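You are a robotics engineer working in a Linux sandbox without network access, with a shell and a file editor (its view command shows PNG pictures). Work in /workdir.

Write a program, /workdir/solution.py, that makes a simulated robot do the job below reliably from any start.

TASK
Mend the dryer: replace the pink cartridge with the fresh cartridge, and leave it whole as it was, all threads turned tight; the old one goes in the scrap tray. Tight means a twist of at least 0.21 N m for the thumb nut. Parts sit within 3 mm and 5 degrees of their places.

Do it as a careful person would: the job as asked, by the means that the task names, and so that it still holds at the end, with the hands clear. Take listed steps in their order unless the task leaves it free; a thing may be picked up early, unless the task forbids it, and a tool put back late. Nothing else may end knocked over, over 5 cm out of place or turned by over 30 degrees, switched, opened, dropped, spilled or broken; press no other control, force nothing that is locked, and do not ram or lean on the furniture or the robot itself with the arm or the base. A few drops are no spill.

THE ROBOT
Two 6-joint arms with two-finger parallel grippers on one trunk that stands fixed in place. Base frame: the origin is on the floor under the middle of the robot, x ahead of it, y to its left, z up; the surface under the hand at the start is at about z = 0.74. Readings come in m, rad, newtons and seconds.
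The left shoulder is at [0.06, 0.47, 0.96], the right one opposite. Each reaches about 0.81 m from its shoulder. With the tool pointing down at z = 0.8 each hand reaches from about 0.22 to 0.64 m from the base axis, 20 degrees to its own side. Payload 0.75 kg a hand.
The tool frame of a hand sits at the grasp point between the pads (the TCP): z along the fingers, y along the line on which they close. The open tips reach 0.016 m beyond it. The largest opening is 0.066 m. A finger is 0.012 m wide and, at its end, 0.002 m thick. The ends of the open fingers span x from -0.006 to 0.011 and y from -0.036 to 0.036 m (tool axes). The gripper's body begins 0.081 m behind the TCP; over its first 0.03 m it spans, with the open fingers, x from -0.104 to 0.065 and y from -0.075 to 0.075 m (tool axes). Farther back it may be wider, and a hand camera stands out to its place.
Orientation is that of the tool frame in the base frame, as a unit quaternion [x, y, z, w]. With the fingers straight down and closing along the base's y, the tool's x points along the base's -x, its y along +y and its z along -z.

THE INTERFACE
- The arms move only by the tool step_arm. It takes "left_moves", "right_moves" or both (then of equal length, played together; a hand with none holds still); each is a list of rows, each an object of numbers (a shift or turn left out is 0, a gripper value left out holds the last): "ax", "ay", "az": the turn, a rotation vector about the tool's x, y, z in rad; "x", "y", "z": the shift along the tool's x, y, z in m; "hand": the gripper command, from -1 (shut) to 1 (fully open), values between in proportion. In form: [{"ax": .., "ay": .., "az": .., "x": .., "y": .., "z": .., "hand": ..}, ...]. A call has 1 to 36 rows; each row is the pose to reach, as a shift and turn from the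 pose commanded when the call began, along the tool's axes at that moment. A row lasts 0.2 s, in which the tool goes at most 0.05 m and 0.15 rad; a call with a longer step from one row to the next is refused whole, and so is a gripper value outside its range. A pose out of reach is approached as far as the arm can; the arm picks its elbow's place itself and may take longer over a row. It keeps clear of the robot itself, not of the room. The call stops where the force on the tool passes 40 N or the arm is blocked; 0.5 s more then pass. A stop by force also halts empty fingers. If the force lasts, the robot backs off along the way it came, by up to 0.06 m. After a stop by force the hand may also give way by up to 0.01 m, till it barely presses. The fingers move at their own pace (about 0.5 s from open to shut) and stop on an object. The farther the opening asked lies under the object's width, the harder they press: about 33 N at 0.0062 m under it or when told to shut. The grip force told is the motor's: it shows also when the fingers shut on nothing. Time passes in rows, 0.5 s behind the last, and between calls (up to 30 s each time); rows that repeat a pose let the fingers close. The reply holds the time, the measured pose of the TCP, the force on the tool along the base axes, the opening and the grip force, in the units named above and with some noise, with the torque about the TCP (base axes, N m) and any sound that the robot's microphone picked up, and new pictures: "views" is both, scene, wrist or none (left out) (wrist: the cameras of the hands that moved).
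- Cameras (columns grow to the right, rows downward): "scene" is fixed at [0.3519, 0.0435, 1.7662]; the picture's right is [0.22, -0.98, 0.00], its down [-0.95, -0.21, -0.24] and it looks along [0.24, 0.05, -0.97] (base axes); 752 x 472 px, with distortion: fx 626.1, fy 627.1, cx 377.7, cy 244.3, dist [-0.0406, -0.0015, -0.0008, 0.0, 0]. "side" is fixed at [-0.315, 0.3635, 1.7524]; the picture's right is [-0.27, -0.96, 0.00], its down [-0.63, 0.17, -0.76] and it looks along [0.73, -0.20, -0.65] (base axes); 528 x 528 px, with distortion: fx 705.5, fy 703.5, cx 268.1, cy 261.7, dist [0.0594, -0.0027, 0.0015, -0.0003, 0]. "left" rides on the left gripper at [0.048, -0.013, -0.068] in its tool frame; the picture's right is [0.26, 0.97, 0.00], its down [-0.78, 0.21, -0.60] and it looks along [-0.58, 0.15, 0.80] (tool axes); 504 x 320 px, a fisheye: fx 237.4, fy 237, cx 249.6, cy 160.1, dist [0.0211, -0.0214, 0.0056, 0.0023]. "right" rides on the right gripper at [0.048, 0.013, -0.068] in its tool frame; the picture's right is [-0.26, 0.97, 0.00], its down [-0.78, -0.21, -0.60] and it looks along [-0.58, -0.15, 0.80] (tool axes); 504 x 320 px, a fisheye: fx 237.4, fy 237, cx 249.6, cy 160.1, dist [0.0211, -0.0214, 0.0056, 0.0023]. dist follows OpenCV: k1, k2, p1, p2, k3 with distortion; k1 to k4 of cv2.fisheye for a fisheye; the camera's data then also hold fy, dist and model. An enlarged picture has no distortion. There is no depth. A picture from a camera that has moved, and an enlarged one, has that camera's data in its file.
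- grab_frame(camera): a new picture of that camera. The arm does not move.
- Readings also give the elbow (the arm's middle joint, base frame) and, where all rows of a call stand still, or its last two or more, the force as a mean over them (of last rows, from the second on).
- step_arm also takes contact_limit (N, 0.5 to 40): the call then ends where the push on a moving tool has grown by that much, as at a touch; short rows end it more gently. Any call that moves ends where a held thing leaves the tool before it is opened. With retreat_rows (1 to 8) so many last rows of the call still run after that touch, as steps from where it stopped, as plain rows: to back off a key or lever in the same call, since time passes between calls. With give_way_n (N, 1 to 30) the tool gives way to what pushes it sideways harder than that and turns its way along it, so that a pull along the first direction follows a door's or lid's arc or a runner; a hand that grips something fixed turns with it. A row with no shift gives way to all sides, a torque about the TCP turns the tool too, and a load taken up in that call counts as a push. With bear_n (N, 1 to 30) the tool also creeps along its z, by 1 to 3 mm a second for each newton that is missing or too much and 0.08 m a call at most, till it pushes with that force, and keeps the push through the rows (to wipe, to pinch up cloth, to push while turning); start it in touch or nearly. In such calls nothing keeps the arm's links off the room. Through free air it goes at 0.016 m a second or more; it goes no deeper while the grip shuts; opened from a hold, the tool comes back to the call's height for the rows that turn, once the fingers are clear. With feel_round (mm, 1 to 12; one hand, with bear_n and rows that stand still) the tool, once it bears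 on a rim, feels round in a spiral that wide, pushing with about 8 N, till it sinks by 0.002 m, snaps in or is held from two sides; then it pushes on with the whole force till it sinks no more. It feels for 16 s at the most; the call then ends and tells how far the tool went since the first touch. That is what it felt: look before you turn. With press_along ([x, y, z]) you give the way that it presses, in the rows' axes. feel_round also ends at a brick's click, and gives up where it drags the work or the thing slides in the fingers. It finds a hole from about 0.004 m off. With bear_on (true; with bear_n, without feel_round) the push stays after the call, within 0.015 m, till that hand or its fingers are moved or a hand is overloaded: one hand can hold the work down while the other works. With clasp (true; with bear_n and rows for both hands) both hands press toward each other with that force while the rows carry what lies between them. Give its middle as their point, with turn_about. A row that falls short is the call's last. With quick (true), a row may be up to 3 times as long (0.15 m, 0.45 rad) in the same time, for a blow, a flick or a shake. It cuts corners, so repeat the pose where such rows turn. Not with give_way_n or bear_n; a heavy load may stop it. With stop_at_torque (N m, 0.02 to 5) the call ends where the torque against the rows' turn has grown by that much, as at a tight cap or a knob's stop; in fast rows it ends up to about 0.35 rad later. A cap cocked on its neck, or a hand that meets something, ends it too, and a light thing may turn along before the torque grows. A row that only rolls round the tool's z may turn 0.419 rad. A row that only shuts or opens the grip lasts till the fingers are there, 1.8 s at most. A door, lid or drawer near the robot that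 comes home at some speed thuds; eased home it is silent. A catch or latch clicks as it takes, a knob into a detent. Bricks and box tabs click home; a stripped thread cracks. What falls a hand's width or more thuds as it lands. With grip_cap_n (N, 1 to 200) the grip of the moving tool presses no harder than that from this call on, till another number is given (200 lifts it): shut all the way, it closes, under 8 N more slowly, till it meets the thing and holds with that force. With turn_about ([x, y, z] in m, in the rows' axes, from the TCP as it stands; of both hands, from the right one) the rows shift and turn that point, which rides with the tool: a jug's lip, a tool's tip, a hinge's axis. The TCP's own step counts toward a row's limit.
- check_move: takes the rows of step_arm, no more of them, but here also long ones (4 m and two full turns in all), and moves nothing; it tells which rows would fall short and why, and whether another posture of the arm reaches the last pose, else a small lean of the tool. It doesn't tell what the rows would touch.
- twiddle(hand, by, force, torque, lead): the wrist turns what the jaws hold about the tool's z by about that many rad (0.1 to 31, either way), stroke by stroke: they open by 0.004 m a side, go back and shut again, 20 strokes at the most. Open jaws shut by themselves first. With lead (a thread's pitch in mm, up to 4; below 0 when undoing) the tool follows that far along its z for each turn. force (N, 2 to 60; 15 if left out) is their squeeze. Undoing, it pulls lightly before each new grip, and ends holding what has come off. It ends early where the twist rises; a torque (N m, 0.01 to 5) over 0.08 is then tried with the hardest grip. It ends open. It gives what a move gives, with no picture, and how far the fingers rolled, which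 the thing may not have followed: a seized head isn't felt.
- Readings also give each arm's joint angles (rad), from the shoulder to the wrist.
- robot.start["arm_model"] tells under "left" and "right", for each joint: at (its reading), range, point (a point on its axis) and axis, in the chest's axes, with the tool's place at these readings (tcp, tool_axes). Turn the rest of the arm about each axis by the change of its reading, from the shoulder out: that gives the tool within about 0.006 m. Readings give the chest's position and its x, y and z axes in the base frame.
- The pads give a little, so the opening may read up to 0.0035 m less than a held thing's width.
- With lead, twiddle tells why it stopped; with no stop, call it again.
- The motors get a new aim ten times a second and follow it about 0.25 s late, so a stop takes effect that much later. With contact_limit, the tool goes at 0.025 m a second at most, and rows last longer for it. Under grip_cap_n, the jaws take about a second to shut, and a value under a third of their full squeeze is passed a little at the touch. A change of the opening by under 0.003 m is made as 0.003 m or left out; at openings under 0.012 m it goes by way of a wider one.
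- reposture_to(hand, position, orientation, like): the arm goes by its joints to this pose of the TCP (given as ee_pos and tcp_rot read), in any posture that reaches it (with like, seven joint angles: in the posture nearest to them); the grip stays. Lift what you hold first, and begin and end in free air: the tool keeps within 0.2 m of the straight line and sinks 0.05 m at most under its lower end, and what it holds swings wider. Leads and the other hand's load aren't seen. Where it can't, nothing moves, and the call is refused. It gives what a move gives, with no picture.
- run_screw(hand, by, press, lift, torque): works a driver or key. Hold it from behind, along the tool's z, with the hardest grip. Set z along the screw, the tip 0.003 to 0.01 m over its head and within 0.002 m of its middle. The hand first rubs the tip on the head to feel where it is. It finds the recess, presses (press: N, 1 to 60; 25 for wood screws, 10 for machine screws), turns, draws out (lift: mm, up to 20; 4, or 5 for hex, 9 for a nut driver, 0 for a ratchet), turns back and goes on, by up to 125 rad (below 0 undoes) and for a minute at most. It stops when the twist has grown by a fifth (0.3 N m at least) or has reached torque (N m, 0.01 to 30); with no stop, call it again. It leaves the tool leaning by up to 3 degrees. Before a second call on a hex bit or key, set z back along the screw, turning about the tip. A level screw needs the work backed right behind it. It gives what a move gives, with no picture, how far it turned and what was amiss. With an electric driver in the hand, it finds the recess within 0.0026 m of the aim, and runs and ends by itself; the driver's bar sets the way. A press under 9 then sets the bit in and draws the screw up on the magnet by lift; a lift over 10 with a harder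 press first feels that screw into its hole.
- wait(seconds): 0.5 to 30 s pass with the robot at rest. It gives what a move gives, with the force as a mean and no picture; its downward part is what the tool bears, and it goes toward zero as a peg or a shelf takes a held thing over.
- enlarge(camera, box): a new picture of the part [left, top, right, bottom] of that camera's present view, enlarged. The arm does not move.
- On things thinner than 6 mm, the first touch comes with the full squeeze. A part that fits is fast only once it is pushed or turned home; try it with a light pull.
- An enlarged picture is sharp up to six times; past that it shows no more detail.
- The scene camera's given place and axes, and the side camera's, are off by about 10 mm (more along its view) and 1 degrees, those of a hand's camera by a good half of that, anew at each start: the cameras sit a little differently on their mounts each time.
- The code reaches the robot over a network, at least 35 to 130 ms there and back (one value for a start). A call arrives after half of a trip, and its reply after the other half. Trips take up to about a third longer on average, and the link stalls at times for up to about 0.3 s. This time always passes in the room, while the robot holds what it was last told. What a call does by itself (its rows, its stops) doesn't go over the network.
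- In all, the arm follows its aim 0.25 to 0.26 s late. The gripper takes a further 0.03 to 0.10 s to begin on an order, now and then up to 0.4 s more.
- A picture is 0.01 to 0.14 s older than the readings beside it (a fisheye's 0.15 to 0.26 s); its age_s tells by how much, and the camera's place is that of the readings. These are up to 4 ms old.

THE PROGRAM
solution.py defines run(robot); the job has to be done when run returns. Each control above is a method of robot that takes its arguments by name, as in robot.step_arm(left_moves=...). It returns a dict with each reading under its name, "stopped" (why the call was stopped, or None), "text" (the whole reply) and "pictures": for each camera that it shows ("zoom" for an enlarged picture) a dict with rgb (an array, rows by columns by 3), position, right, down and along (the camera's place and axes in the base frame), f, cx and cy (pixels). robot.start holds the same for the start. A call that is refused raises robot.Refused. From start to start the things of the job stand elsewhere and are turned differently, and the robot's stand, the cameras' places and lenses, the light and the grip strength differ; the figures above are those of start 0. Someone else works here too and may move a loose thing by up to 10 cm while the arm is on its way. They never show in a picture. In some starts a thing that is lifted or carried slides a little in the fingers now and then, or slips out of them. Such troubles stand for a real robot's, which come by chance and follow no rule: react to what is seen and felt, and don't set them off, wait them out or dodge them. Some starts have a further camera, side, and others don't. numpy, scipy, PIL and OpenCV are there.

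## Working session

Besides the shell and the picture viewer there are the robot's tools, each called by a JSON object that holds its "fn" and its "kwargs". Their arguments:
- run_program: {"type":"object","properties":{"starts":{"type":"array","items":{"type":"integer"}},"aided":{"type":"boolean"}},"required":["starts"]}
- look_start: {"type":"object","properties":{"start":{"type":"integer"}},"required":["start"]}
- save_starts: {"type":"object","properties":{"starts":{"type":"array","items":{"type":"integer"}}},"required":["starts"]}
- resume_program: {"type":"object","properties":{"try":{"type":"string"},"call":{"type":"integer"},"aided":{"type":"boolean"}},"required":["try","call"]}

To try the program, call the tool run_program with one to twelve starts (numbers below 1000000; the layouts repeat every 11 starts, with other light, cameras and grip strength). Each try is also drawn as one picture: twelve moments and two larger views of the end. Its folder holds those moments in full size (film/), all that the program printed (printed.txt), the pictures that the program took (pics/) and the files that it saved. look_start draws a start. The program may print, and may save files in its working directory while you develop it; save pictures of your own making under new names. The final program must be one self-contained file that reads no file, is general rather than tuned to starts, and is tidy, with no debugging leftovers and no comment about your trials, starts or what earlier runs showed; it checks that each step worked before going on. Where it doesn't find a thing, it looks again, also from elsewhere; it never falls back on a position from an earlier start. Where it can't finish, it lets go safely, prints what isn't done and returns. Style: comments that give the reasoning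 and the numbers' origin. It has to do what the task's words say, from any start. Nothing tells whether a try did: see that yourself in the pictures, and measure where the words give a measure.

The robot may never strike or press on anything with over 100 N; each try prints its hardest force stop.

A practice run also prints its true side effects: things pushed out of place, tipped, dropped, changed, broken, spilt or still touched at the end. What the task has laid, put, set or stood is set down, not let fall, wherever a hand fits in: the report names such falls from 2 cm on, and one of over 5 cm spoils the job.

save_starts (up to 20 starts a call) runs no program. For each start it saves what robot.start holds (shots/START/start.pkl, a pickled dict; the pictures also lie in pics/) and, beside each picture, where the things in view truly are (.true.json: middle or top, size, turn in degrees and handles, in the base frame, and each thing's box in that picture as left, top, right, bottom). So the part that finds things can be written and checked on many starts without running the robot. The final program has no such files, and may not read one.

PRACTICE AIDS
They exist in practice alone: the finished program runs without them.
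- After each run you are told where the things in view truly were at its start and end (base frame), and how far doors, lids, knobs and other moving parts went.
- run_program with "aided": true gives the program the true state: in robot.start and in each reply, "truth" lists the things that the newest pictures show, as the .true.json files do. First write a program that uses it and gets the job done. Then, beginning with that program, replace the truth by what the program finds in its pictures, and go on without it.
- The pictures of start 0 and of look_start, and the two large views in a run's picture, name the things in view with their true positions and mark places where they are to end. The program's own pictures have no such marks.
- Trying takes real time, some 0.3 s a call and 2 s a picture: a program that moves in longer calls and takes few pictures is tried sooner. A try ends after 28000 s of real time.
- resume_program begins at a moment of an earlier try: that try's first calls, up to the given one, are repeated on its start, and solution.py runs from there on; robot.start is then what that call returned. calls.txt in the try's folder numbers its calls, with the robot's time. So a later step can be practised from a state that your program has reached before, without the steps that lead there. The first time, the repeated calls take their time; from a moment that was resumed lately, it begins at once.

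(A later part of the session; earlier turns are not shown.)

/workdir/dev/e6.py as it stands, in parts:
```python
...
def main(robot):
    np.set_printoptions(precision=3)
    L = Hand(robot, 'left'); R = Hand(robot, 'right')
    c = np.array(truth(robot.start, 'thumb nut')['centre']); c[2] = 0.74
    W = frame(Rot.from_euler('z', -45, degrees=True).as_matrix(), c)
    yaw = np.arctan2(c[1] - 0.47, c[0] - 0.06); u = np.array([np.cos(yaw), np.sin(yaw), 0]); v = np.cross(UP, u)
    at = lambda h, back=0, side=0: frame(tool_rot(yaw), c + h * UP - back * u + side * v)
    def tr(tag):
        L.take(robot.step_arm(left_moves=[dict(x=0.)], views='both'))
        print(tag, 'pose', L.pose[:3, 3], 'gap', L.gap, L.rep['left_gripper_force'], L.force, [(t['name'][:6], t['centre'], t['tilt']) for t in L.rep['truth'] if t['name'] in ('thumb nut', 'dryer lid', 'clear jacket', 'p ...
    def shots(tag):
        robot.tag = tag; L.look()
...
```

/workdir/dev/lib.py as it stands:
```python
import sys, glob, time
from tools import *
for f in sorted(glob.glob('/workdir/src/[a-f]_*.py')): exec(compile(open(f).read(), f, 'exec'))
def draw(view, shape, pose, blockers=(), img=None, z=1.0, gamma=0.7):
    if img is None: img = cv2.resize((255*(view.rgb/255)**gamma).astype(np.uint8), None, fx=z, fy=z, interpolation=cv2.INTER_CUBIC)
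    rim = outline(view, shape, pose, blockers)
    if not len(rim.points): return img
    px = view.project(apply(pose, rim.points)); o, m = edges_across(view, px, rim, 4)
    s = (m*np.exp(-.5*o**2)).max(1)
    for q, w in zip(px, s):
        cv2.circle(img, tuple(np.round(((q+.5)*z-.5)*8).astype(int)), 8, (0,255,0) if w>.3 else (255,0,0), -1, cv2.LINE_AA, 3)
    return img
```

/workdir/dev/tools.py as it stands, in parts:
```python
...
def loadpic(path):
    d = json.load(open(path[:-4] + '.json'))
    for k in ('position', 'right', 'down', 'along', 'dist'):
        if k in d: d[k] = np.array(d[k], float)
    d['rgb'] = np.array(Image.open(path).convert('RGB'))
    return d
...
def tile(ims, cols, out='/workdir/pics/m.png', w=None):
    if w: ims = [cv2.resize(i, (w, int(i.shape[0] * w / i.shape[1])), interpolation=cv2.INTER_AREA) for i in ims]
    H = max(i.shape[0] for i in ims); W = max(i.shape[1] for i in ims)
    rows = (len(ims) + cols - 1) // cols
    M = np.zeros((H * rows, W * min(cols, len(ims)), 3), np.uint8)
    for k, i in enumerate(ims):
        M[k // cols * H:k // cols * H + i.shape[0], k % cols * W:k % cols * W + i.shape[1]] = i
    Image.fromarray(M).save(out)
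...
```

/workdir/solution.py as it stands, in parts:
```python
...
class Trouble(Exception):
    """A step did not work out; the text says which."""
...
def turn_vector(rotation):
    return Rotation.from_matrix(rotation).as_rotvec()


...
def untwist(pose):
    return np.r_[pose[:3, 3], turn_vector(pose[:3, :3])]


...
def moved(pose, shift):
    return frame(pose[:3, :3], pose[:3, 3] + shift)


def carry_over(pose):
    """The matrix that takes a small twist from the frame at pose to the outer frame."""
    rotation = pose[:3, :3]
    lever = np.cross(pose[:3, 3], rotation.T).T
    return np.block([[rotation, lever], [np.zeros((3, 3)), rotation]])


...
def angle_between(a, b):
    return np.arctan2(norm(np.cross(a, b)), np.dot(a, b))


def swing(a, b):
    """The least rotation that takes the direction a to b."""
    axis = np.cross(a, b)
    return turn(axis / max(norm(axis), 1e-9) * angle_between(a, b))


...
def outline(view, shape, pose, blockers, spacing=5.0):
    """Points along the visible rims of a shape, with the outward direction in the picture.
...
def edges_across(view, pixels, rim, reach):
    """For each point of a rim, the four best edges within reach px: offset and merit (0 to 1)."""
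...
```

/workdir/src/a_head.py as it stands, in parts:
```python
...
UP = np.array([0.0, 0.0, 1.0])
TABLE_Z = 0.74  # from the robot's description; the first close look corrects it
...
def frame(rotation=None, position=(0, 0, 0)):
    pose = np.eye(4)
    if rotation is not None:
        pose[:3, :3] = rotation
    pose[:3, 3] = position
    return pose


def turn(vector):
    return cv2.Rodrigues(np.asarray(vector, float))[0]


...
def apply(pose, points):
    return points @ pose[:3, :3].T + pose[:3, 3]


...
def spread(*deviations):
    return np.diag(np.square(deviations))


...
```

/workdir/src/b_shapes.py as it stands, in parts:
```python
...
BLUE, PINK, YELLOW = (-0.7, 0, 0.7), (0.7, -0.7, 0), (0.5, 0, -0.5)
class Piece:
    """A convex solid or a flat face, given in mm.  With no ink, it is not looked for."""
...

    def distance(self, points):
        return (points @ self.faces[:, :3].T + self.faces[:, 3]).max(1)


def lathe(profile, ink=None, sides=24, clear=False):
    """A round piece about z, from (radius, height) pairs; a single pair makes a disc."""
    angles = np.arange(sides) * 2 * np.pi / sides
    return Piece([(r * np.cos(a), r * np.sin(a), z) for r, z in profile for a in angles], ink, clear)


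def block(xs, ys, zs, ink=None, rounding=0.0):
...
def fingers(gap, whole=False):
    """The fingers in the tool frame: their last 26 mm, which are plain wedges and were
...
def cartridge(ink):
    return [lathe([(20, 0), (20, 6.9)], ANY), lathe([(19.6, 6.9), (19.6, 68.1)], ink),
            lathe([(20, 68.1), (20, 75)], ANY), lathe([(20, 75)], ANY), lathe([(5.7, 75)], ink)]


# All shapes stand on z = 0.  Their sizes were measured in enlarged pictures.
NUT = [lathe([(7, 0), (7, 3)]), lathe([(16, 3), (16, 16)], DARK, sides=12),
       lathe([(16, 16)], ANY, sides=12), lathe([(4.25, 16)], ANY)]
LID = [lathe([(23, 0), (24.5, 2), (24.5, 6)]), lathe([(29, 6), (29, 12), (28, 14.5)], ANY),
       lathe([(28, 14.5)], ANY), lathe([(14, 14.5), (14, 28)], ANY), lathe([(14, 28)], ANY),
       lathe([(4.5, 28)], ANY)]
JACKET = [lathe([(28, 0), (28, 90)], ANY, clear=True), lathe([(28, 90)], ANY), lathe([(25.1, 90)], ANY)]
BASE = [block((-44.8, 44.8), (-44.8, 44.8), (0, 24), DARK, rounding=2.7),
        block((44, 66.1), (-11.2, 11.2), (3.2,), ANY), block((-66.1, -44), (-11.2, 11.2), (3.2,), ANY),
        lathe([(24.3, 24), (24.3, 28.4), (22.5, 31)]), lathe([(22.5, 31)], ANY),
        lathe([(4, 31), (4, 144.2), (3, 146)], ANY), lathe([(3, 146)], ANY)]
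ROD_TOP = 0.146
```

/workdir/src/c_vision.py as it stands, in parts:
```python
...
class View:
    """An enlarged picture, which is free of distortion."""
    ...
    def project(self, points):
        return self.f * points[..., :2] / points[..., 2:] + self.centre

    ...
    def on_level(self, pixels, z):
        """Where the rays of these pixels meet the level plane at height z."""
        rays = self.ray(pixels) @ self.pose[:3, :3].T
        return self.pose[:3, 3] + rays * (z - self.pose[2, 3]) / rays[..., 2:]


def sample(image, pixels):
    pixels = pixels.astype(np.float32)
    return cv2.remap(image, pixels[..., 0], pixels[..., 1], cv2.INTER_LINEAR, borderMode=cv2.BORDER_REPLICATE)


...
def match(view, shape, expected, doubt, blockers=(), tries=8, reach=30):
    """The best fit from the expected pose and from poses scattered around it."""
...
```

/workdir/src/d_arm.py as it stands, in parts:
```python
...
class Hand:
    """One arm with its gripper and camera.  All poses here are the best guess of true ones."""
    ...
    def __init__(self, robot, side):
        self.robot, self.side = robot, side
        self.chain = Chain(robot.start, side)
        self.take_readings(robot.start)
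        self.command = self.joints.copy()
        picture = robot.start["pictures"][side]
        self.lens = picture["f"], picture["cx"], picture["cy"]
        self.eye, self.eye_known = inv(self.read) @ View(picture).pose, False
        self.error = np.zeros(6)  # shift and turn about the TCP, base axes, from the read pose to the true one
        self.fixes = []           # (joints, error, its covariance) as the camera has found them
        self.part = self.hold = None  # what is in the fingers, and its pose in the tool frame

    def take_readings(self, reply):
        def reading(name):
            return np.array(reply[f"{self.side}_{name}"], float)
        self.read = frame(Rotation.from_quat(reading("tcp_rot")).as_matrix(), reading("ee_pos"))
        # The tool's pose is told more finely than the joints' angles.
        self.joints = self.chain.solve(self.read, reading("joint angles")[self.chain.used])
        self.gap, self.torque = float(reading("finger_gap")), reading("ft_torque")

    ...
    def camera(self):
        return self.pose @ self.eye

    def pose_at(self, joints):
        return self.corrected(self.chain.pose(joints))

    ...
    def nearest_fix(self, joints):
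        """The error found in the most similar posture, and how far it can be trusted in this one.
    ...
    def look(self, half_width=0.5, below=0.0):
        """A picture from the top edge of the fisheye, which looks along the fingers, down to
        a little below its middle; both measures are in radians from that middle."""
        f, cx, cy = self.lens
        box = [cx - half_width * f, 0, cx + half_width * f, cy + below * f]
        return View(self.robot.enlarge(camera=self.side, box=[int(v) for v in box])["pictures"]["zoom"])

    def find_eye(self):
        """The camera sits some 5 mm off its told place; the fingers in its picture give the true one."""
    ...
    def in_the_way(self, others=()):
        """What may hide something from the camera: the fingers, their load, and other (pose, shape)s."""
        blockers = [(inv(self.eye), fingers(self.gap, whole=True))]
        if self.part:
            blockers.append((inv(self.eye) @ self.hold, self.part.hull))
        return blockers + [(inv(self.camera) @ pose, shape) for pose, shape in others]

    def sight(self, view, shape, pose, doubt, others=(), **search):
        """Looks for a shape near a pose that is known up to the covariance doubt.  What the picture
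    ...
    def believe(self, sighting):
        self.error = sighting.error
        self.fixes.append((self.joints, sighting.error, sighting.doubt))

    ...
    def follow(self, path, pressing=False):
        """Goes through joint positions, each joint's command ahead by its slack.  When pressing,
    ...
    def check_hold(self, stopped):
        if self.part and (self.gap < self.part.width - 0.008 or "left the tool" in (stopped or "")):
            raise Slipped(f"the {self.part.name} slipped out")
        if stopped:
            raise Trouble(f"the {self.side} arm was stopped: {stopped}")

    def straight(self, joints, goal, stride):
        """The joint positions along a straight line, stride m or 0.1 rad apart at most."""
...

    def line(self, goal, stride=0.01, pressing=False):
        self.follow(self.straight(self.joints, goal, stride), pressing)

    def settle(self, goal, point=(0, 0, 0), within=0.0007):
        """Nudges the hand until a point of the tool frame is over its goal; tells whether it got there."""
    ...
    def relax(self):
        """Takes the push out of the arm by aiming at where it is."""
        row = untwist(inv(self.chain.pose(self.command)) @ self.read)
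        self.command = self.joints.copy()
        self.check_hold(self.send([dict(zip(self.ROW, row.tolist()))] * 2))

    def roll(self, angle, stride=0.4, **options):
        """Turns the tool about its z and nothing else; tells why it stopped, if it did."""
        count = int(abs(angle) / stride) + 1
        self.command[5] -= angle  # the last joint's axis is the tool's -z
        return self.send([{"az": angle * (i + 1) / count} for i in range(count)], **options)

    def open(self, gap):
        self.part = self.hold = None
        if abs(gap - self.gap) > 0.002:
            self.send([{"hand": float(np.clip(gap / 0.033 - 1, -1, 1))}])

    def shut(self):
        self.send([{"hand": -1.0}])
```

View /workdir/pics/m.png

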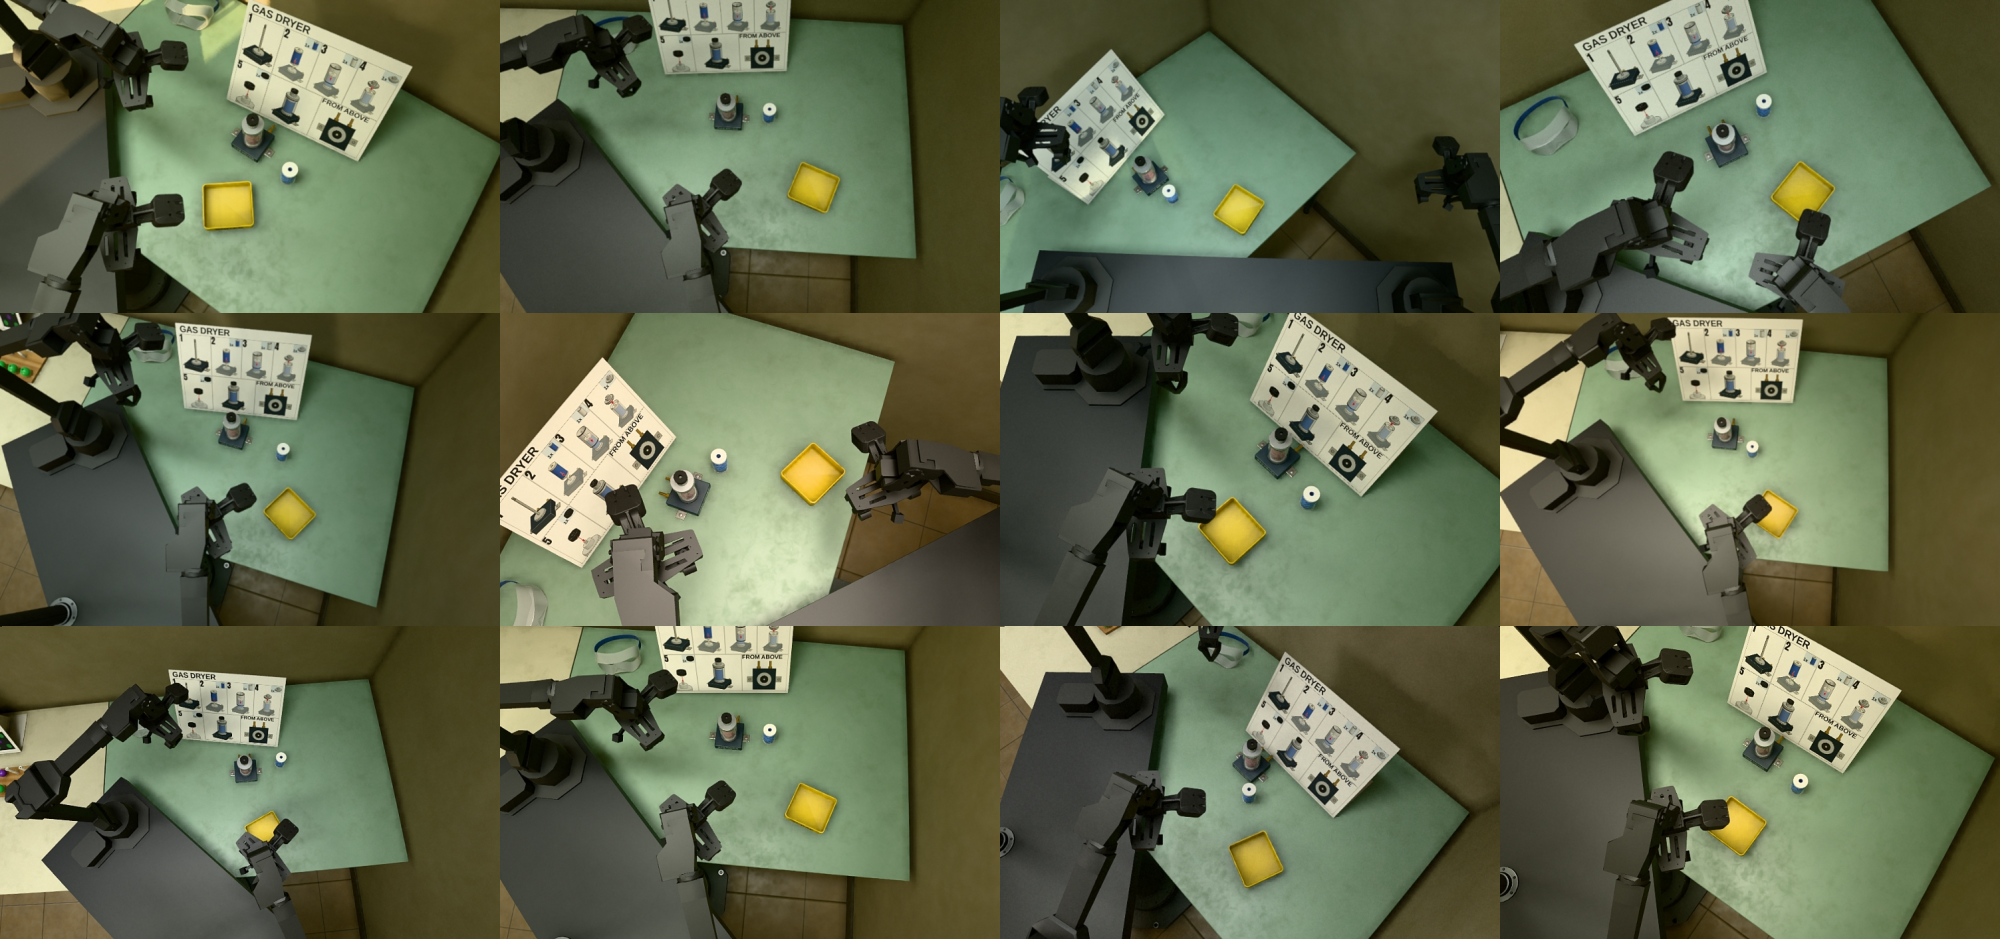

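```bash
cd /workdir/dev; cat > t10.py <<'E'
from lib import *
def scene(i):
    p=loadpic(f'../shots/{i}/pics/000_scene.png'); K=np.array([[p['f'],0,p['cx']],[0,p['fy'],p['cy']],[0,0,1]]); K2=K.copy(); K2[1,1]=p['f']
    p['rgb']=cv2.undistort(p['rgb'],K,p['dist'],None,K2); tr={t['name']:t for t in json.load(open(f'../shots/{i}/pics/000_scene.true.json'))['things']}
    return View(p),tr
if __name__=='__main__':
  for i in range(20):
    V,tr=scene(i); im=cv2.GaussianBlur(V.rgb,(0,0),.8)+8; ch=np.dstack([np.log(im[...,1]/im[...,0]),np.log(im[...,1]/im[...,2]),np.log(im[...,1])])
    P=V.on_level(np.dstack(np.meshgrid(np.arange(752),np.arange(472))),.74); m=(abs(P[...,0]-.5)<.2)&(abs(P[...,1]-.15)<.3); t=np.median(ch[m],0); d=ch-t
    def reg(n,k):
        if n not in tr or 'box' not in tr[n]: return None
        l,u,r,b=tr[n]['box']; return d[max(0,u-k):b+k,max(0,l-k):r+k].reshape(-1,3)
    f=reg('fresh cartridge',0); j=reg('clear jacket',12); lf=reg('leaflet',-45)
    tb=d[m&(abs(d[...,0])<.2)&(abs(d[...,1])<.3)&(d[...,2]>-.6)]
    print(i,t.round(2),'tab',np.percentile(tb[:,:2],[3,97],axis=0).T.ravel().round(2),'blue',np.median(f[np.argsort(f[:,1])[:30]],0).round(2),'base',np.median(j[np.argsort(j[:,1])[:len(j)//5]],0).round(2),'leaf',np.median(lf,0).round(2), tr.get('gel tray',{}).get('size'))
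E
python3 t10.py
```

```text
0 [0.1  0.2  5.19] tab [-0.15  0.05 -0.06  0.06] blue [ 0.27 -0.5  -0.59] base [ 0.01 -0.22 -0.83] leaf [-0.16 -0.06  0.07] [0.124, 0.114]
1 [0.18 0.26 5.15] tab [-0.18  0.04 -0.09  0.06] blue [ 0.22 -0.48 -0.46] base [ 0.05 -0.2  -0.95] leaf [-0.18 -0.08  0.22] [0.124, 0.114]
2 [0.19 0.23 5.04] tab [-0.13  0.04 -0.08  0.05] blue [ 0.4  -0.55 -0.62] base [ 0.07 -0.22 -0.95] leaf [-0.16 -0.08  0.14] [0.124, 0.114]
3 [0.26 0.18 5.09] tab [-0.15  0.03 -0.07  0.04] blue [ 0.16 -0.48 -0.17] base [ 0.14 -0.29 -0.97] leaf [-0.19 -0.09  0.08] [0.124, 0.114]Traceback (most recent call last):
  File "/workdir/dev/t10.py", line 15, in <module>
    print(i,t.round(2),'tab',np.percentile(tb[:,:2],[3,97],axis=0).T.ravel().round(2),'blue',np.median(f[np.argsort(f[:,1])[:30]],0).round(2),'base',np.median(j[np.argsort(j[:,1])[:len(j)//5]],0).round(2),'leaf',np.median(lf,0).round(2), tr.get('gel tray',{}).get('size'))
                                                                                                                                                                                                                    ~~~~~~~~~^^^^^^
    return _ureduce(a, func=_median, keepdims=keepdims, axis=axis, out=out,
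                    overwrite_input=overwrite_input)
    axis = _nx.normalize_axis_tuple(axis, nd)
    axis = tuple(normalize_axis_index(ax, ndim, argname) for ax in axis)
    axis = tuple(normalize_axis_index(ax, ndim, argname) for ax in axis)
                 ~~~~~~~~~~~~~~~~~~~~^^^^^^^^^^^^^^^^^^^
numpy.exceptions.AxisError: axis 0 is out of bounds for array of dimension 0
```

```bash
cd /workdir/src; python3 - <<'E'
s=open('b_shapes.py').read()
s=s.replace('''    def distance(self, points):
        return (points @ self.faces[:, :3].T + self.faces[:, 3]).max(1)
''','''    def distance(self, points):
        return (points @ self.faces[:, :3].T + self.faces[:, 3]).max(1)

    def raised(self, height, inked=True):
        return Piece((self.points + UP * height) * 1000, self.ink if inked else None, not self.opaque)
''')
s=s.replace('''ROD_TOP = 0.146
''','''TRAY = [block((-65, 65), (-60, 60), (0, 35), YELLOW, rounding=3)]
ROD_TOP, TRAY_FLOOR = 0.146, 0.004


class Part:
    """A loose, round part.  It is pinched at the height grip, where it is width wide;
    seat is the height of its foot on the dryer."""

    def __init__(self, name, shape, grip, width, seat, either_end=False):
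        self.name, self.shape, self.grip, self.width, self.seat = name, shape, grip, width, seat
        self.either_end = either_end
        corners = np.vstack([piece.points for piece in shape])
        self.radius, self.height = norm(corners[:, :2], axis=1).max(), corners[:, 2].max()
        self.hull = [Piece(piece.points * 1000) for piece in shape if piece.faces is not None]
        self.skin = np.vstack([piece.points[::3] for piece in self.hull])
        self.pose = None     # in the base frame, as last seen
        self.on_rod = False
        self.unsure = 0.002  # how far it may be from that pose
''')
open('b_shapes.py','w').write(s)
E
cat > e_room.py <<'E'
# ---------------------------------------------------------------- the table from above

def standing(position, yaw=0.0):
    return frame(turn(UP * yaw), position)


def on_table(sideways, yaw=0.5):
    """The covariance of a thing that stands flat, somewhere within so many metres."""
    return spread(sideways, sideways, 0.001, 0.005, 0.005, yaw)


class Survey:
    """The scene camera's picture, laid flat on the table in cells of 2.5 mm."""

    CELL, CORNER, CELLS = 0.0025, np.array([0.15, -0.6]), (400, 640)

    def __init__(self, view):
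        self.view = view
        self.grid = self.CORNER + self.CELL * np.dstack(np.indices(self.CELLS))
        pixels = view.project(apply(inv(view.pose), np.dstack([self.grid, np.full(self.CELLS, TABLE_Z)])))
        self.seen = ((pixels > 1) & (pixels < view.size - 2)).all(2)
        red, green, blue = np.log(sample(cv2.GaussianBlur(view.rgb, (0, 0), 0.8), pixels) + 8).transpose(2, 0, 1)
        # Colours are taken as ratios to the table's, which fills most of the space
        # in front of the robot; that takes out the light and the camera's cast.
        colour = np.dstack([red - green, blue - green, green])
        ahead = self.seen & (abs(self.grid - (0.5, 0.15)) < (0.2, 0.3)).all(2)
        self.red, self.blue, self.light = (colour - np.median(colour[ahead], 0)).transpose(2, 0, 1)
        # Glare makes the table as white as paper, but it has no edges.  So the bare table
        # is every smooth patch that on the whole has the table's colour.
        smooth = cv2.GaussianBlur(colour * (2, 2, 1), (0, 0), 1.0)
        steep = norm(np.dstack(np.gradient(smooth, axis=(0, 1))), axis=2)
        count, patches = cv2.connectedComponents(((steep < 0.04) & self.seen).astype(np.uint8), connectivity=4)
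        self.bare = np.zeros(self.CELLS, bool)
        for label in np.flatnonzero(np.bincount(patches.ravel(), minlength=count)[1:] > 400) + 1:
            patch = patches == label
            if abs(np.median(self.red[patch])) < 0.09 and abs(np.median(self.blue[patch])) < 0.12:
                self.bare |= patch & (self.blue > -0.25) & (self.light > -1.0)
        self.room = cv2.distanceTransform(self.bare.astype(np.uint8), cv2.DIST_L2, 5) * self.CELL

    def share(self, mask, inner, outer):
        """For each cell, the share of the ring around it that the mask covers."""
        reach = int(outer / self.CELL)
        radius = norm(np.indices((2 * reach + 1,) * 2) - reach, axis=0) * self.CELL
        ring = ((radius >= inner) & (radius <= outer)).astype(np.float32)
        return cv2.filter2D(mask.astype(np.float32), -1, ring / ring.sum())

    def islands(self, mask, radius, height, count=3):
        """The best places for a patch of the mask that has bare table around it, which sets it apart
        from the drawings on the leaflet; as foot points of things that show the patch at this height."""
        mask = mask & self.seen
        merit = self.share(mask, 0, radius) - self.share(mask, radius + 0.02, radius + 0.045)
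        merit *= self.share(self.bare, radius + 0.025, radius + 0.05)**2
        places = []
        while len(places) < count and merit.max() > 0.01:
            spot = self.grid[np.unravel_index(merit.argmax(), self.CELLS)]
            merit[norm(self.grid - spot, axis=2) < radius + 0.03] = 0
            eye = self.view.pose[:3, 3]
            places.append(np.r_[spot + (eye[:2] - spot) * height / (eye[2] - TABLE_Z), TABLE_Z])
        return places

    def find(self, shape, places, yaws=(0.0,)):
        """The pose at one of the places in which the shape fits the picture best, or None."""
        to_camera, doubt = inv(self.view.pose), spread(0.015, 0.015, 0.002, 0.01, 0.01, 0.2)
        fits = [match(self.view, shape, to_camera @ standing(place, yaw), doubt, tries=0, reach=12)
                for place in places for yaw in yaws]
        best = max(fits, key=lambda fit: fit.score, default=None)
        if best is None or best.score < 0.2:
            return None
        pose = self.view.pose @ best.pose
        return standing(np.r_[pose[:2, 3], TABLE_Z], np.arctan2(pose[1, 0], pose[0, 0]))

    def leaflet(self, dryer):
        """A wedge that holds the leaflet, the nearest large white sheet: it rises from its foot
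        by 0.27 m over 0.19 m.  An empty list if there is none."""
        white = self.seen & ~self.bare & (self.light > -0.3) & (self.red > 0.07) & (self.blue > -0.15)
        sheet = cv2.morphologyEx(white.astype(np.uint8), cv2.MORPH_OPEN, np.ones((5, 5), np.uint8))
        sheet = cv2.morphologyEx(sheet, cv2.MORPH_CLOSE, np.ones((5, 5), np.uint8))
        edges = []
        for contour in cv2.findContours(sheet, cv2.RETR_EXTERNAL, cv2.CHAIN_APPROX_SIMPLE)[0]:
            if cv2.contourArea(contour) * self.CELL**2 < 0.02:
                continue
            filled = cv2.fillPoly(np.zeros_like(sheet), [contour], 1)
            core = cv2.erode(filled, np.ones((13, 13), np.uint8))  # drops the lid where it seems to touch
            cells = np.argwhere(filled & cv2.dilate(core, np.ones((15, 15), np.uint8))).astype(np.int32)
            if len(cells):
                corners = self.CORNER + self.CELL * cv2.approxPolyDP(cv2.convexHull(cells), 8, True)[:, 0]
                edges += [(a, b) for a, b in zip(corners, np.roll(corners, -1, 0)) if norm(a - b) > 0.15]
        if not edges:
            return []
        a, b = min(edges, key=lambda edge: norm(np.linspace(*edge, 20) - dryer[:2], axis=1).min())
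        along = np.r_[b - a, 0] / norm(b - a)
        back = np.cross(UP, along) * np.sign(np.cross(UP, along)[:2] @ (a - dryer[:2]))
        ends = np.r_[a, TABLE_Z] - 0.01 * along, np.r_[b, TABLE_Z] + 0.01 * along
        return [Piece([1000 * (end + depth * back + height * UP) for end in ends
                       for depth, height in ((0, 0), (0.19, 0.27), (0.25, 0.27), (0.25, 0))])]

    def room_at(self, position):
        """How far the table is bare all round this place."""
        cell = np.round((position[:2] - self.CORNER) / self.CELL).astype(int)
        return self.room[tuple(cell)] if ((cell >= 0) & (cell < self.CELLS)).all() else 0.0


E
cd ../dev; cat > t11.py <<'E'
from t10 import *
FULL=[p.raised(0,i<3) for i,p in enumerate(BASE)]+[p.raised(.108) for p in LID]+[p.raised(.136) for p in NUT]+[lathe([(28,24),(28,114)])]
ims=[]
for i in range(20):
    V,tr=scene(i); t=time.time(); S=Survey(V)
    pl=S.islands((S.blue>.12)&(S.light<-.45)&(S.red<.08),.05,.024); D=S.find(FULL,pl,np.arange(8)*np.pi/8)
    if D is None: print(i,'no dryer'); continue
    away=norm(S.grid-D[:2,3],axis=2)>.065
    F=S.find(cartridge(BLUE),S.islands((S.blue>.3)&(S.red<-.1)&away,.02,.04))
    Tr=S.find(TRAY,S.islands(S.blue<-.5,.06,.02,1),np.arange(8)*np.pi/8)
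    lf=S.leaflet(D[:3,3]); e=D[:2,3]-tr['thumb nut']['centre'][:2]
    g=lambda P,n,k='centre': None if P is None or n not in tr else ((P[:2,3]-e-tr[n][k][:2])*1000).round()
    yaw=lambda P: None if P is None else round(np.degrees(np.arctan2(P[1,0],P[0,0]))%180-180)
    print(i,(e*1000).round(),yaw(D),'fresh',g(F,'fresh cartridge'),'tray',g(Tr,'gel tray','top'),yaw(Tr),tr.get('gel tray',{}).get('yaw'),'leaf',(lf[0].points.mean(0)[:2]-e-tr['leaflet']['centre'][:2]).round(2) if lf else None,'%.1fs'%(time.time()-t))
    im=V.rgb.astype(np.uint8).copy(); px=V.project(apply(inv(V.pose),np.c_[S.grid[S.bare][::3],np.full(len(S.grid[S.bare][::3]),.74)])).astype(int); im[px[:,1],px[:,0]]=(0,255,255)
    for P,sh in ((D,FULL),(F,cartridge(BLUE)),(Tr,TRAY)):
        if P is not None: draw(V,sh,inv(V.pose)@P,img=im)
    if lf: q=V.project(apply(inv(V.pose),lf[0].points))[[0,1,5,4]]; cv2.polylines(im,[q.astype(np.int32)],True,(255,0,255),2)
    ims.append(im)
tile([ims[i] for i in (1,2,3,5,6,7,8,9,10,13,15,19)],4,w=500)
E
python3 t11.py
```

```text
0 [  1. -22.] -44 fresh [1. 3.] tray [5. 1.] -33 -33.0 leaf [0.06 0.05] 3.0s
1 [  5. -11.] -45 fresh [1. 2.] tray [-0. -0.] -6 -7.0 leaf [0.05 0.07] 2.1s
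2 [18.  8.] -45 fresh [-0.  0.] tray [-2. -2.] -66 -65.0 leaf [0.06 0.06] 1.9s
3 [-11.  22.] -45 fresh [ 1. -0.] tray [3. 4.] -31 -31.0 leaf [0.05 0.07] 2.3sTraceback (most recent call last):
  File "/workdir/dev/t11.py", line 14, in <module>
    print(i,(e*1000).round(),yaw(D),'fresh',g(F,'fresh cartridge'),'tray',g(Tr,'gel tray','top'),yaw(Tr),tr.get('gel tray',{}).get('yaw'),'leaf',(lf[0].points.mean(0)[:2]-e-tr['leaflet']['centre'][:2]).round(2) if lf else None,'%.1fs'%(time.time()-t))
                                                                                                                                                                             ~~^^^^^^^^^^^
KeyError: 'leaflet'
```

```bash
cd /workdir/dev; sed -i "s/round(2) if lf else None/round(2) if lf and 'leaflet' in tr else len(lf)/; s/e=D\[:2,3\]-tr\['thumb nut'\]\['centre'\]\[:2\]/e=D[:2,3]-tr.get('thumb nut',dict(centre=[0,0]))['centre'][:2]/" t11.py; python3 t11.py
```

```text
0 [  1. -22.] -44 fresh [1. 3.] tray [5. 1.] -33 -33.0 leaf [0.06 0.05] 2.0s
1 [  5. -11.] -45 fresh [1. 2.] tray [-0. -0.] -6 -7.0 leaf [0.05 0.07] 2.6s
2 [18.  8.] -45 fresh [-0.  0.] tray [-2. -2.] -66 -65.0 leaf [0.06 0.06] 1.8s
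3 [-11.  22.] -45 fresh [ 1. -0.] tray [3. 4.] -31 -31.0 leaf [0.05 0.07] 1.7s
4 [12. -9.] -45 fresh [0. 4.] tray [1. 6.] -65 -64.0 leaf 1 1.8s
5 [  1. -12.] -45 fresh [0. 0.] tray [-0.  0.] -21 160.0 leaf 1 2.7s
6 [  9. -14.] -46 fresh [1. 2.] tray [1. 2.] -75 -74.0 leaf 1 2.3s
7 [-2.  9.] -44 fresh [ 2. -2.] tray [ 1. -5.] -71 -71.0 leaf 1 2.3s
8 [-10.   1.] -47 fresh [-0.  0.] tray [-4.  3.] -48 -47.0 leaf 1 2.0s
9 [ 14. -24.] -136 fresh [-1.  1.] tray [-7.  2.] -75 -74.0 leaf [0.06 0.06] 1.9s
10 [  9. -18.] -135 fresh [-0.  3.] tray None None -20.0 leaf [0.07 0.04] 2.4s
11 [ 14. -14.] -44 fresh [-1.  2.] tray [-0.  4.] -33 -33.0 leaf 1 2.7s
12 [ 0. -7.] -45 fresh [-1. -0.] tray [0. 2.] -7 -7.0 leaf 1 3.0s
13 [30. 24.] -44 fresh [-1.  1.] tray [1. 1.] -66 -65.0 leaf 1 2.7s
14 [-7. 17.] -45 fresh [0. 2.] tray [-0.  4.] -32 -31.0 leaf [0.04 0.08] 2.5s
15 [-13. -18.] -46 fresh [1. 2.] tray [-1.  2.] -64 -64.0 leaf [0.06 0.06] 2.6s
16 [-7.  8.] -44 fresh [2. 0.] tray [ 0. -1.] -21 160.0 leaf [0.06 0.07] 2.1s
17 [ 0. 19.] -46 fresh [ 0. -6.] tray [-5. -7.] -75 -74.0 leaf 1 1.8s
18 [18. -1.] -45 fresh [1. 1.] tray [ 0. -2.] -71 -71.0 leaf 1 1.8s
19 [2. 1.] -46 fresh [-1.  0.] tray [-2.  4.] -48 -47.0 leaf 1 2.8s
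```

View /workdir/pics/m.png

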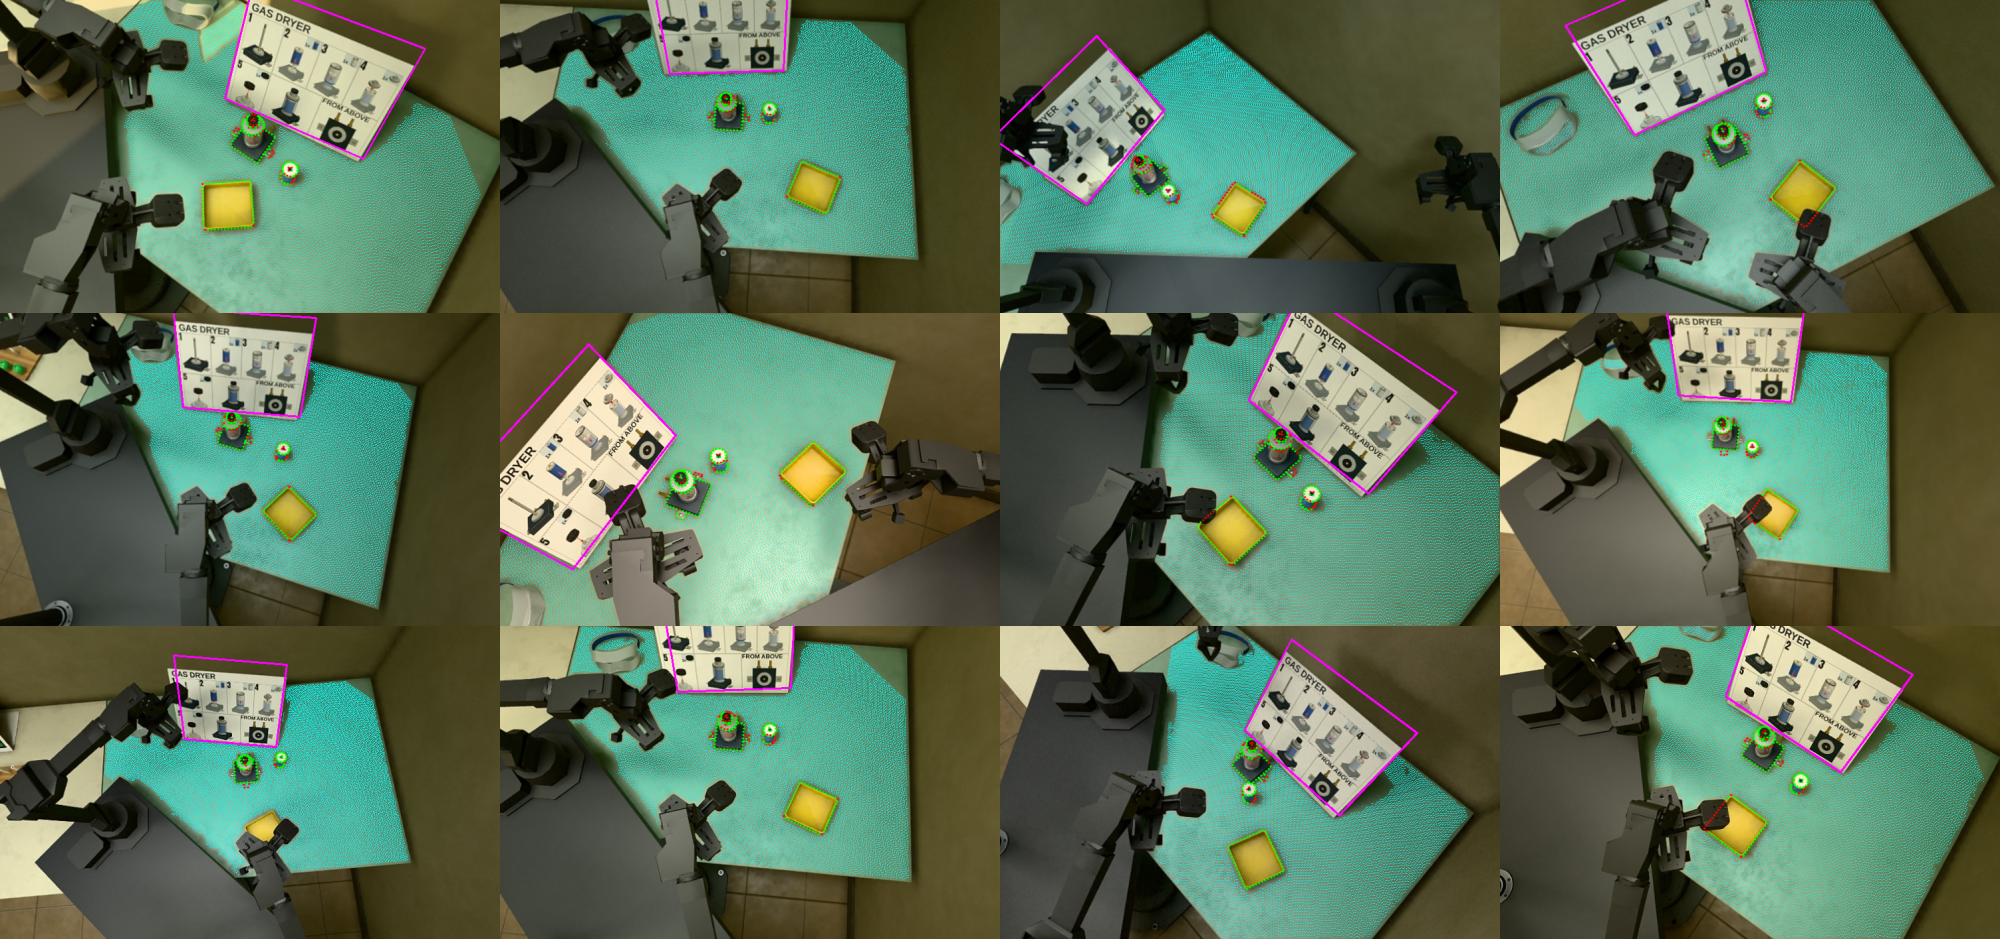

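```bash
cd /workdir/src; cat > f_plan.py <<'E'
# ---------------------------------------------------------------- choosing grips, places and paths

def tool_axes(heading, lean=0.0):
    """Fingers down and leaning toward the heading, the camera on the other side."""
    return turn(UP * heading) @ turn([0, np.pi - lean, 0])


def backed(tool, distance):
    return moved(tool, -distance * tool[:3, 2])


def nominal_hold(part, lean):
    """A part's pose in the tool frame when it is pinched in the middle of the finger tips.
    The nut is held on the tool's axis instead, so that the wrist alone can turn it."""
    pinch = (0 if part.shape is NUT else 0.003, 0, 0.013)
    return frame(None, pinch) @ inv(frame(tool_axes(0, lean), UP * part.grip))


def gripper_points(hand, gap):
    """Points all over fingers, camera and body (as the robot's description gives it), in the tool frame."""
    points = [finger.points[:4] * (1 - share) + finger.points[4:] * share
              for finger in fingers(gap, whole=True) for share in np.linspace(0, 1, 6)]
    points.append(hand.eye[:3, 3] + np.array(list(itertools.product((-0.013, 0.013), repeat=3))))
    body = np.array(list(itertools.product(np.linspace(-0.104, 0.065, 10), np.linspace(-0.075, 0.075, 9),
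                                           (-0.081, -0.105, -0.13))))
    outer = (body == body.min(0))[:, :2].any(1) | (body == body.max(0)).any(1)
    return np.vstack(points + [body[outer]])


Place = namedtuple("Place", "kind pose")  # kind: "rod", "tray" or "table"
Posture = namedtuple("Posture", "cost tool")
Leg = namedtuple("Leg", "cost hand lean place")


class Bench:
    """What stands where, and how the hands can get at it."""

    TRUNK = [block((-300, 200), (-600, 600), (700, 930))]  # the plate that the shoulders stand on
    OVER_ROD = ROD_TOP + 0.012  # a part's foot passes this high, so that a small slide does not snag it

    def __init__(self, left, right):
        self.left, self.right = left, right
        self.nut = Part("nut", NUT, grip=0.006, width=0.0315, seat=0.136)
        self.lid = Part("lid", LID, grip=0.020, width=0.028, seat=0.108)
        self.jacket = Part("jacket", JACKET, grip=0.068, width=0.056, seat=0.024, either_end=True)
        self.pink = Part("pink cartridge", cartridge(PINK), grip=0.054, width=0.04, seat=0.031, either_end=True)
        self.fresh = Part("fresh cartridge", cartridge(BLUE), grip=0.054, width=0.04, seat=0.031, either_end=True)
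        self.parts = [self.nut, self.lid, self.jacket, self.pink, self.fresh]
        self.survey = self.dryer = self.tray = None
        self.leaflet = []
        self.offset = np.zeros(3)  # from the scene camera's idea of a place to the hands'

    @property
    def level(self):
        return TABLE_Z + self.offset[2]

    def seat(self, part):
        return Place("rod", moved(self.dryer, UP * part.seat))

    def place_of(self, part):
        if part.on_rod:
            return Place("rod", part.pose)
        inside = (abs(apply(inv(self.tray), apply(part.pose, UP * part.height / 2))[:2]) < (0.06, 0.055)).all()
        return Place("tray" if inside else "table", part.pose)

    def things(self, but=None, dryer=True, tray=True):
        """The (pose, solid shape) of all that stands about, but for one part and what the hands hold."""
        found = [(part.pose, part.hull) for part in self.parts if part.pose is not None
                 and part not in (but, self.left.part, self.right.part) and (dryer or not part.on_rod)]
        if dryer and self.dryer is not None:
            found.append((self.dryer, DRYER_HULL))
        if tray and self.tray is not None:
            found.append((self.tray, TRAY))
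        return found + [(frame(None, self.offset), self.leaflet), (np.eye(4), self.TRUNK)]

    @staticmethod
    def clearance(points, things):
        gaps = [piece.distance(apply(inv(pose), points)).min() for pose, shape in things for piece in shape]
        return min(gaps, default=1.0)

    # ---- postures

    def joints_for(self, hand, tool):
        """The joints for a tool pose, with the elbow up and the wrist not flipped."""
        out = tool[:3, 3] - 0.2 * tool[:3, 2] - hand.chain.shoulder  # the wrist is 0.2 m behind the TCP
        waist = -np.arctan2(out[1], out[0])
        pitch = np.clip(angle_between(tool[:3, 2], out * (1, 1, 0)) - 0.4, 0.5, 1.6)
        joints = np.array([waist, 0.6, 1.3, 0.0, pitch, 0.0])
        unrolled = hand.chain.pose(joints)
        rest = swing(tool[:3, 2], unrolled[:3, 2]) @ tool[:3, :3]
        joints[5] = np.clip(-turn_vector(unrolled[:3, :3].T @ rest)[2], -3, 3)
        return hand.joints_for(tool, joints)

    def strain(self, hand, tool):
        """How awkward a tool pose is: a nearly straight elbow or wrist, a twisted forearm, a long roll."""
        if norm(tool[:3, 3] - 0.2 * tool[:3, 2] - hand.chain.shoulder) > 0.61:  # upper arm and forearm
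            return np.inf
        joints = self.joints_for(hand, tool)
        miss = untwist(inv(tool) @ hand.pose_at(joints))
        _, _, elbow, forearm, wrist, roll = joints
        if norm(miss[:3]) > 0.002 or norm(miss[3:]) > 0.02 or wrist < 0.25 or abs(forearm) > 1.7 or abs(roll) > 2.9:
            return np.inf
        return 3 * max(0, 0.75 - elbow) + 3 * max(0, 0.5 - wrist) + 0.2 * abs(forearm) + 0.15 * abs(roll)

    def opening(self, part):
        return min(0.066, part.width + 0.026)

    def standoff(self, part):
        """How far back along the tool the finger tips are 20 mm clear of a part's top."""
        return part.height - part.grip + 0.023

    def lift(self, part, place):
        """How far a part rises to be clear of its place."""
        if place.kind == "rod":
            return self.dryer[2, 3] + self.OVER_ROD - place.pose[2, 3]
        return 0.05 if place.kind == "tray" else 0.018

    def posture(self, hand, part, hold, place):
        """The best way round for a hand to hold a part at a place, or None."""
        axis, foot = place.pose[:3, 2], place.pose[:3, 3]
        across = np.cross(UP, foot - hand.chain.shoulder if abs(axis[2]) > 0.9 else axis)
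        across = np.cross(axis, np.cross(across, axis))
        across /= norm(across)
        start = frame(np.column_stack([np.cross(across, axis), across, axis]), foot)
        pads = hold[1, :2]
        things = self.things(part, dryer=place.kind != "rod", tray=place.kind != "tray")
        points = gripper_points(hand, self.opening(part))
        best = Posture(np.inf, None)
        for spin in np.radians(sorted(range(-165, 181, 15), key=abs)):
            tool = start @ frame(turn(UP * (spin + np.arctan2(pads[0], pads[1])))) @ inv(hold)
            if tool[2, 2] > -0.45 or abs(tool[2, 1]) > 0.3:  # from above, and with the pads upright
                continue
            poses = [tool, moved(tool, UP * self.lift(part, place)), backed(tool, self.standoff(part))]
            cost = self.strain(hand, tool)
            if cost >= best.cost:
                continue
            gap = self.clearance(np.vstack([apply(pose, points) for pose in poses]), things)
            if gap < 0.008 or apply(tool, points)[:, 2].min() < self.level + 0.001:
                continue
            cost = max(cost, *(self.strain(hand, pose) for pose in poses[1:])) + 50 * max(0, 0.03 - gap)
            if cost < best.cost:
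                best = Posture(cost, tool)
            if best.cost < 0.15 * abs(spin):  # no farther roll can do better
                break
        return None if best.tool is None else best

    # ---- who takes a part where

    def leg(self, part, source, targets):
        """The best hand and lean to carry a part to one of the targets in one go, or None.
        On the rod the tool stays nearly upright, or its camera would not see the dryer."""
        if "rod" in (source.kind, targets[0].kind):
            leans = [0] if part is self.nut else [0, 5, 10]
        else:
            leans = [0, 15, 25, 35, 45, 55]
        best = None
        for lean, hand in itertools.product(np.radians(leans), (self.left, self.right)):
            price = 1.5 * abs(lean) + 0.3 * (hand is self.right)
            if best and best.cost <= price:
                continue
            hold = nominal_hold(part, lean)
            take = self.posture(hand, part, hold, source)
            for rank, target in enumerate(targets if take else []):
                give = self.posture(hand, part, hold, target)
                if give and (not best or price + take.cost + give.cost + 0.1 * rank < best.cost):
                    best = Leg(price + take.cost + give.cost + 0.1 * rank, hand, lean, target)
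        return best

    def tray_places(self):
        """The middle, and a spot toward each shoulder that leaves a cartridge 15 mm to the walls."""
        spots = [np.zeros(3)]
        for hand in (self.left, self.right):
            toward = apply(inv(self.tray), hand.chain.shoulder) * (1, 1, 0)
            spots.append(toward / abs(toward).max() * 0.02)
        return [Place("tray", standing(apply(self.tray, spot) + UP * TRAY_FLOOR)) for spot in spots]

    def stopover(self, part, targets):
        """A leg to a spot of bare table from which the part can go on to the targets."""
        source, things = self.place_of(part), self.things(part)
        spots = np.array([(x, y, self.level) for x in np.arange(0.26, 0.8, 0.02) for y in np.arange(-0.5, 0.8, 0.02)])
        room = np.array([self.survey.room_at(spot - self.offset) for spot in spots])
        spots, room = spots[room > part.radius + 0.025], room[room > part.radius + 0.025]
        others = [pose[:3, 3] for pose, _ in things[:-2]]
        nearest = norm((spots[:, None] - others)[..., :2], axis=2).min(1)
        cost = norm((spots - source.pose[:3, 3])[:, :2], axis=1) + norm((spots - targets[0].pose[:3, 3])[:, :2], axis=1)
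        cost += 8 * (0.13 - nearest).clip(0) + 4 * (0.08 - room).clip(0) + 6 * (0.35 - spots[:, 0]).clip(0)
        if targets[0].kind == "rod" and part is not self.fresh:  # keep out of the cartridges' way
            for busy in (self.tray, self.fresh.pose):
                cost += 2 * (0.25 - norm((spots - busy[:3, 3])[:, :2], axis=1)).clip(0)
        reach = {hand: norm((spots - hand.chain.shoulder)[:, :2], axis=1) for hand in (self.left, self.right)}
        if "rod" in (source.kind, targets[0].kind):  # upright, a hand gets 0.59 m from its shoulder
            cost[np.minimum(*reach.values()) > 0.58] = np.inf
        cost[nearest < 0.085] = np.inf
        found = []
        while len(found) < 4 and np.isfinite(cost).any():
            spot, price = spots[cost.argmin()], cost.min()
            cost[norm(spots - spot, axis=1) < 0.03] = np.inf
            place = [Place("table", standing(spot))]
            onward = self.leg(part, place[0], targets)
            there = onward and self.leg(part, source, place)
            if there:
                found.append(there._replace(cost=there.cost + onward.cost + 4 * price))
        if not found:
            raise Trouble(f"no hand can take the {part.name} where it has to go")
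        return min(found, key=lambda leg: leg.cost)

    # ---- paths

    def travel(self, hand, goal):
        """Takes the hand to a pose by the lowest path that keeps 15 mm from everything."""
        hand.error = hand.nearest_fix(self.joints_for(hand, goal))[0]
        end, start = self.joints_for(hand, goal), hand.pose
        points = gripper_points(hand, hand.gap)
        if hand.part:
            points = np.vstack([points, apply(hand.hold, hand.part.skin)])
        things = self.things()

        def room(path):
            swept = np.vstack([apply(hand.pose_at(joints), points) for joints in path])
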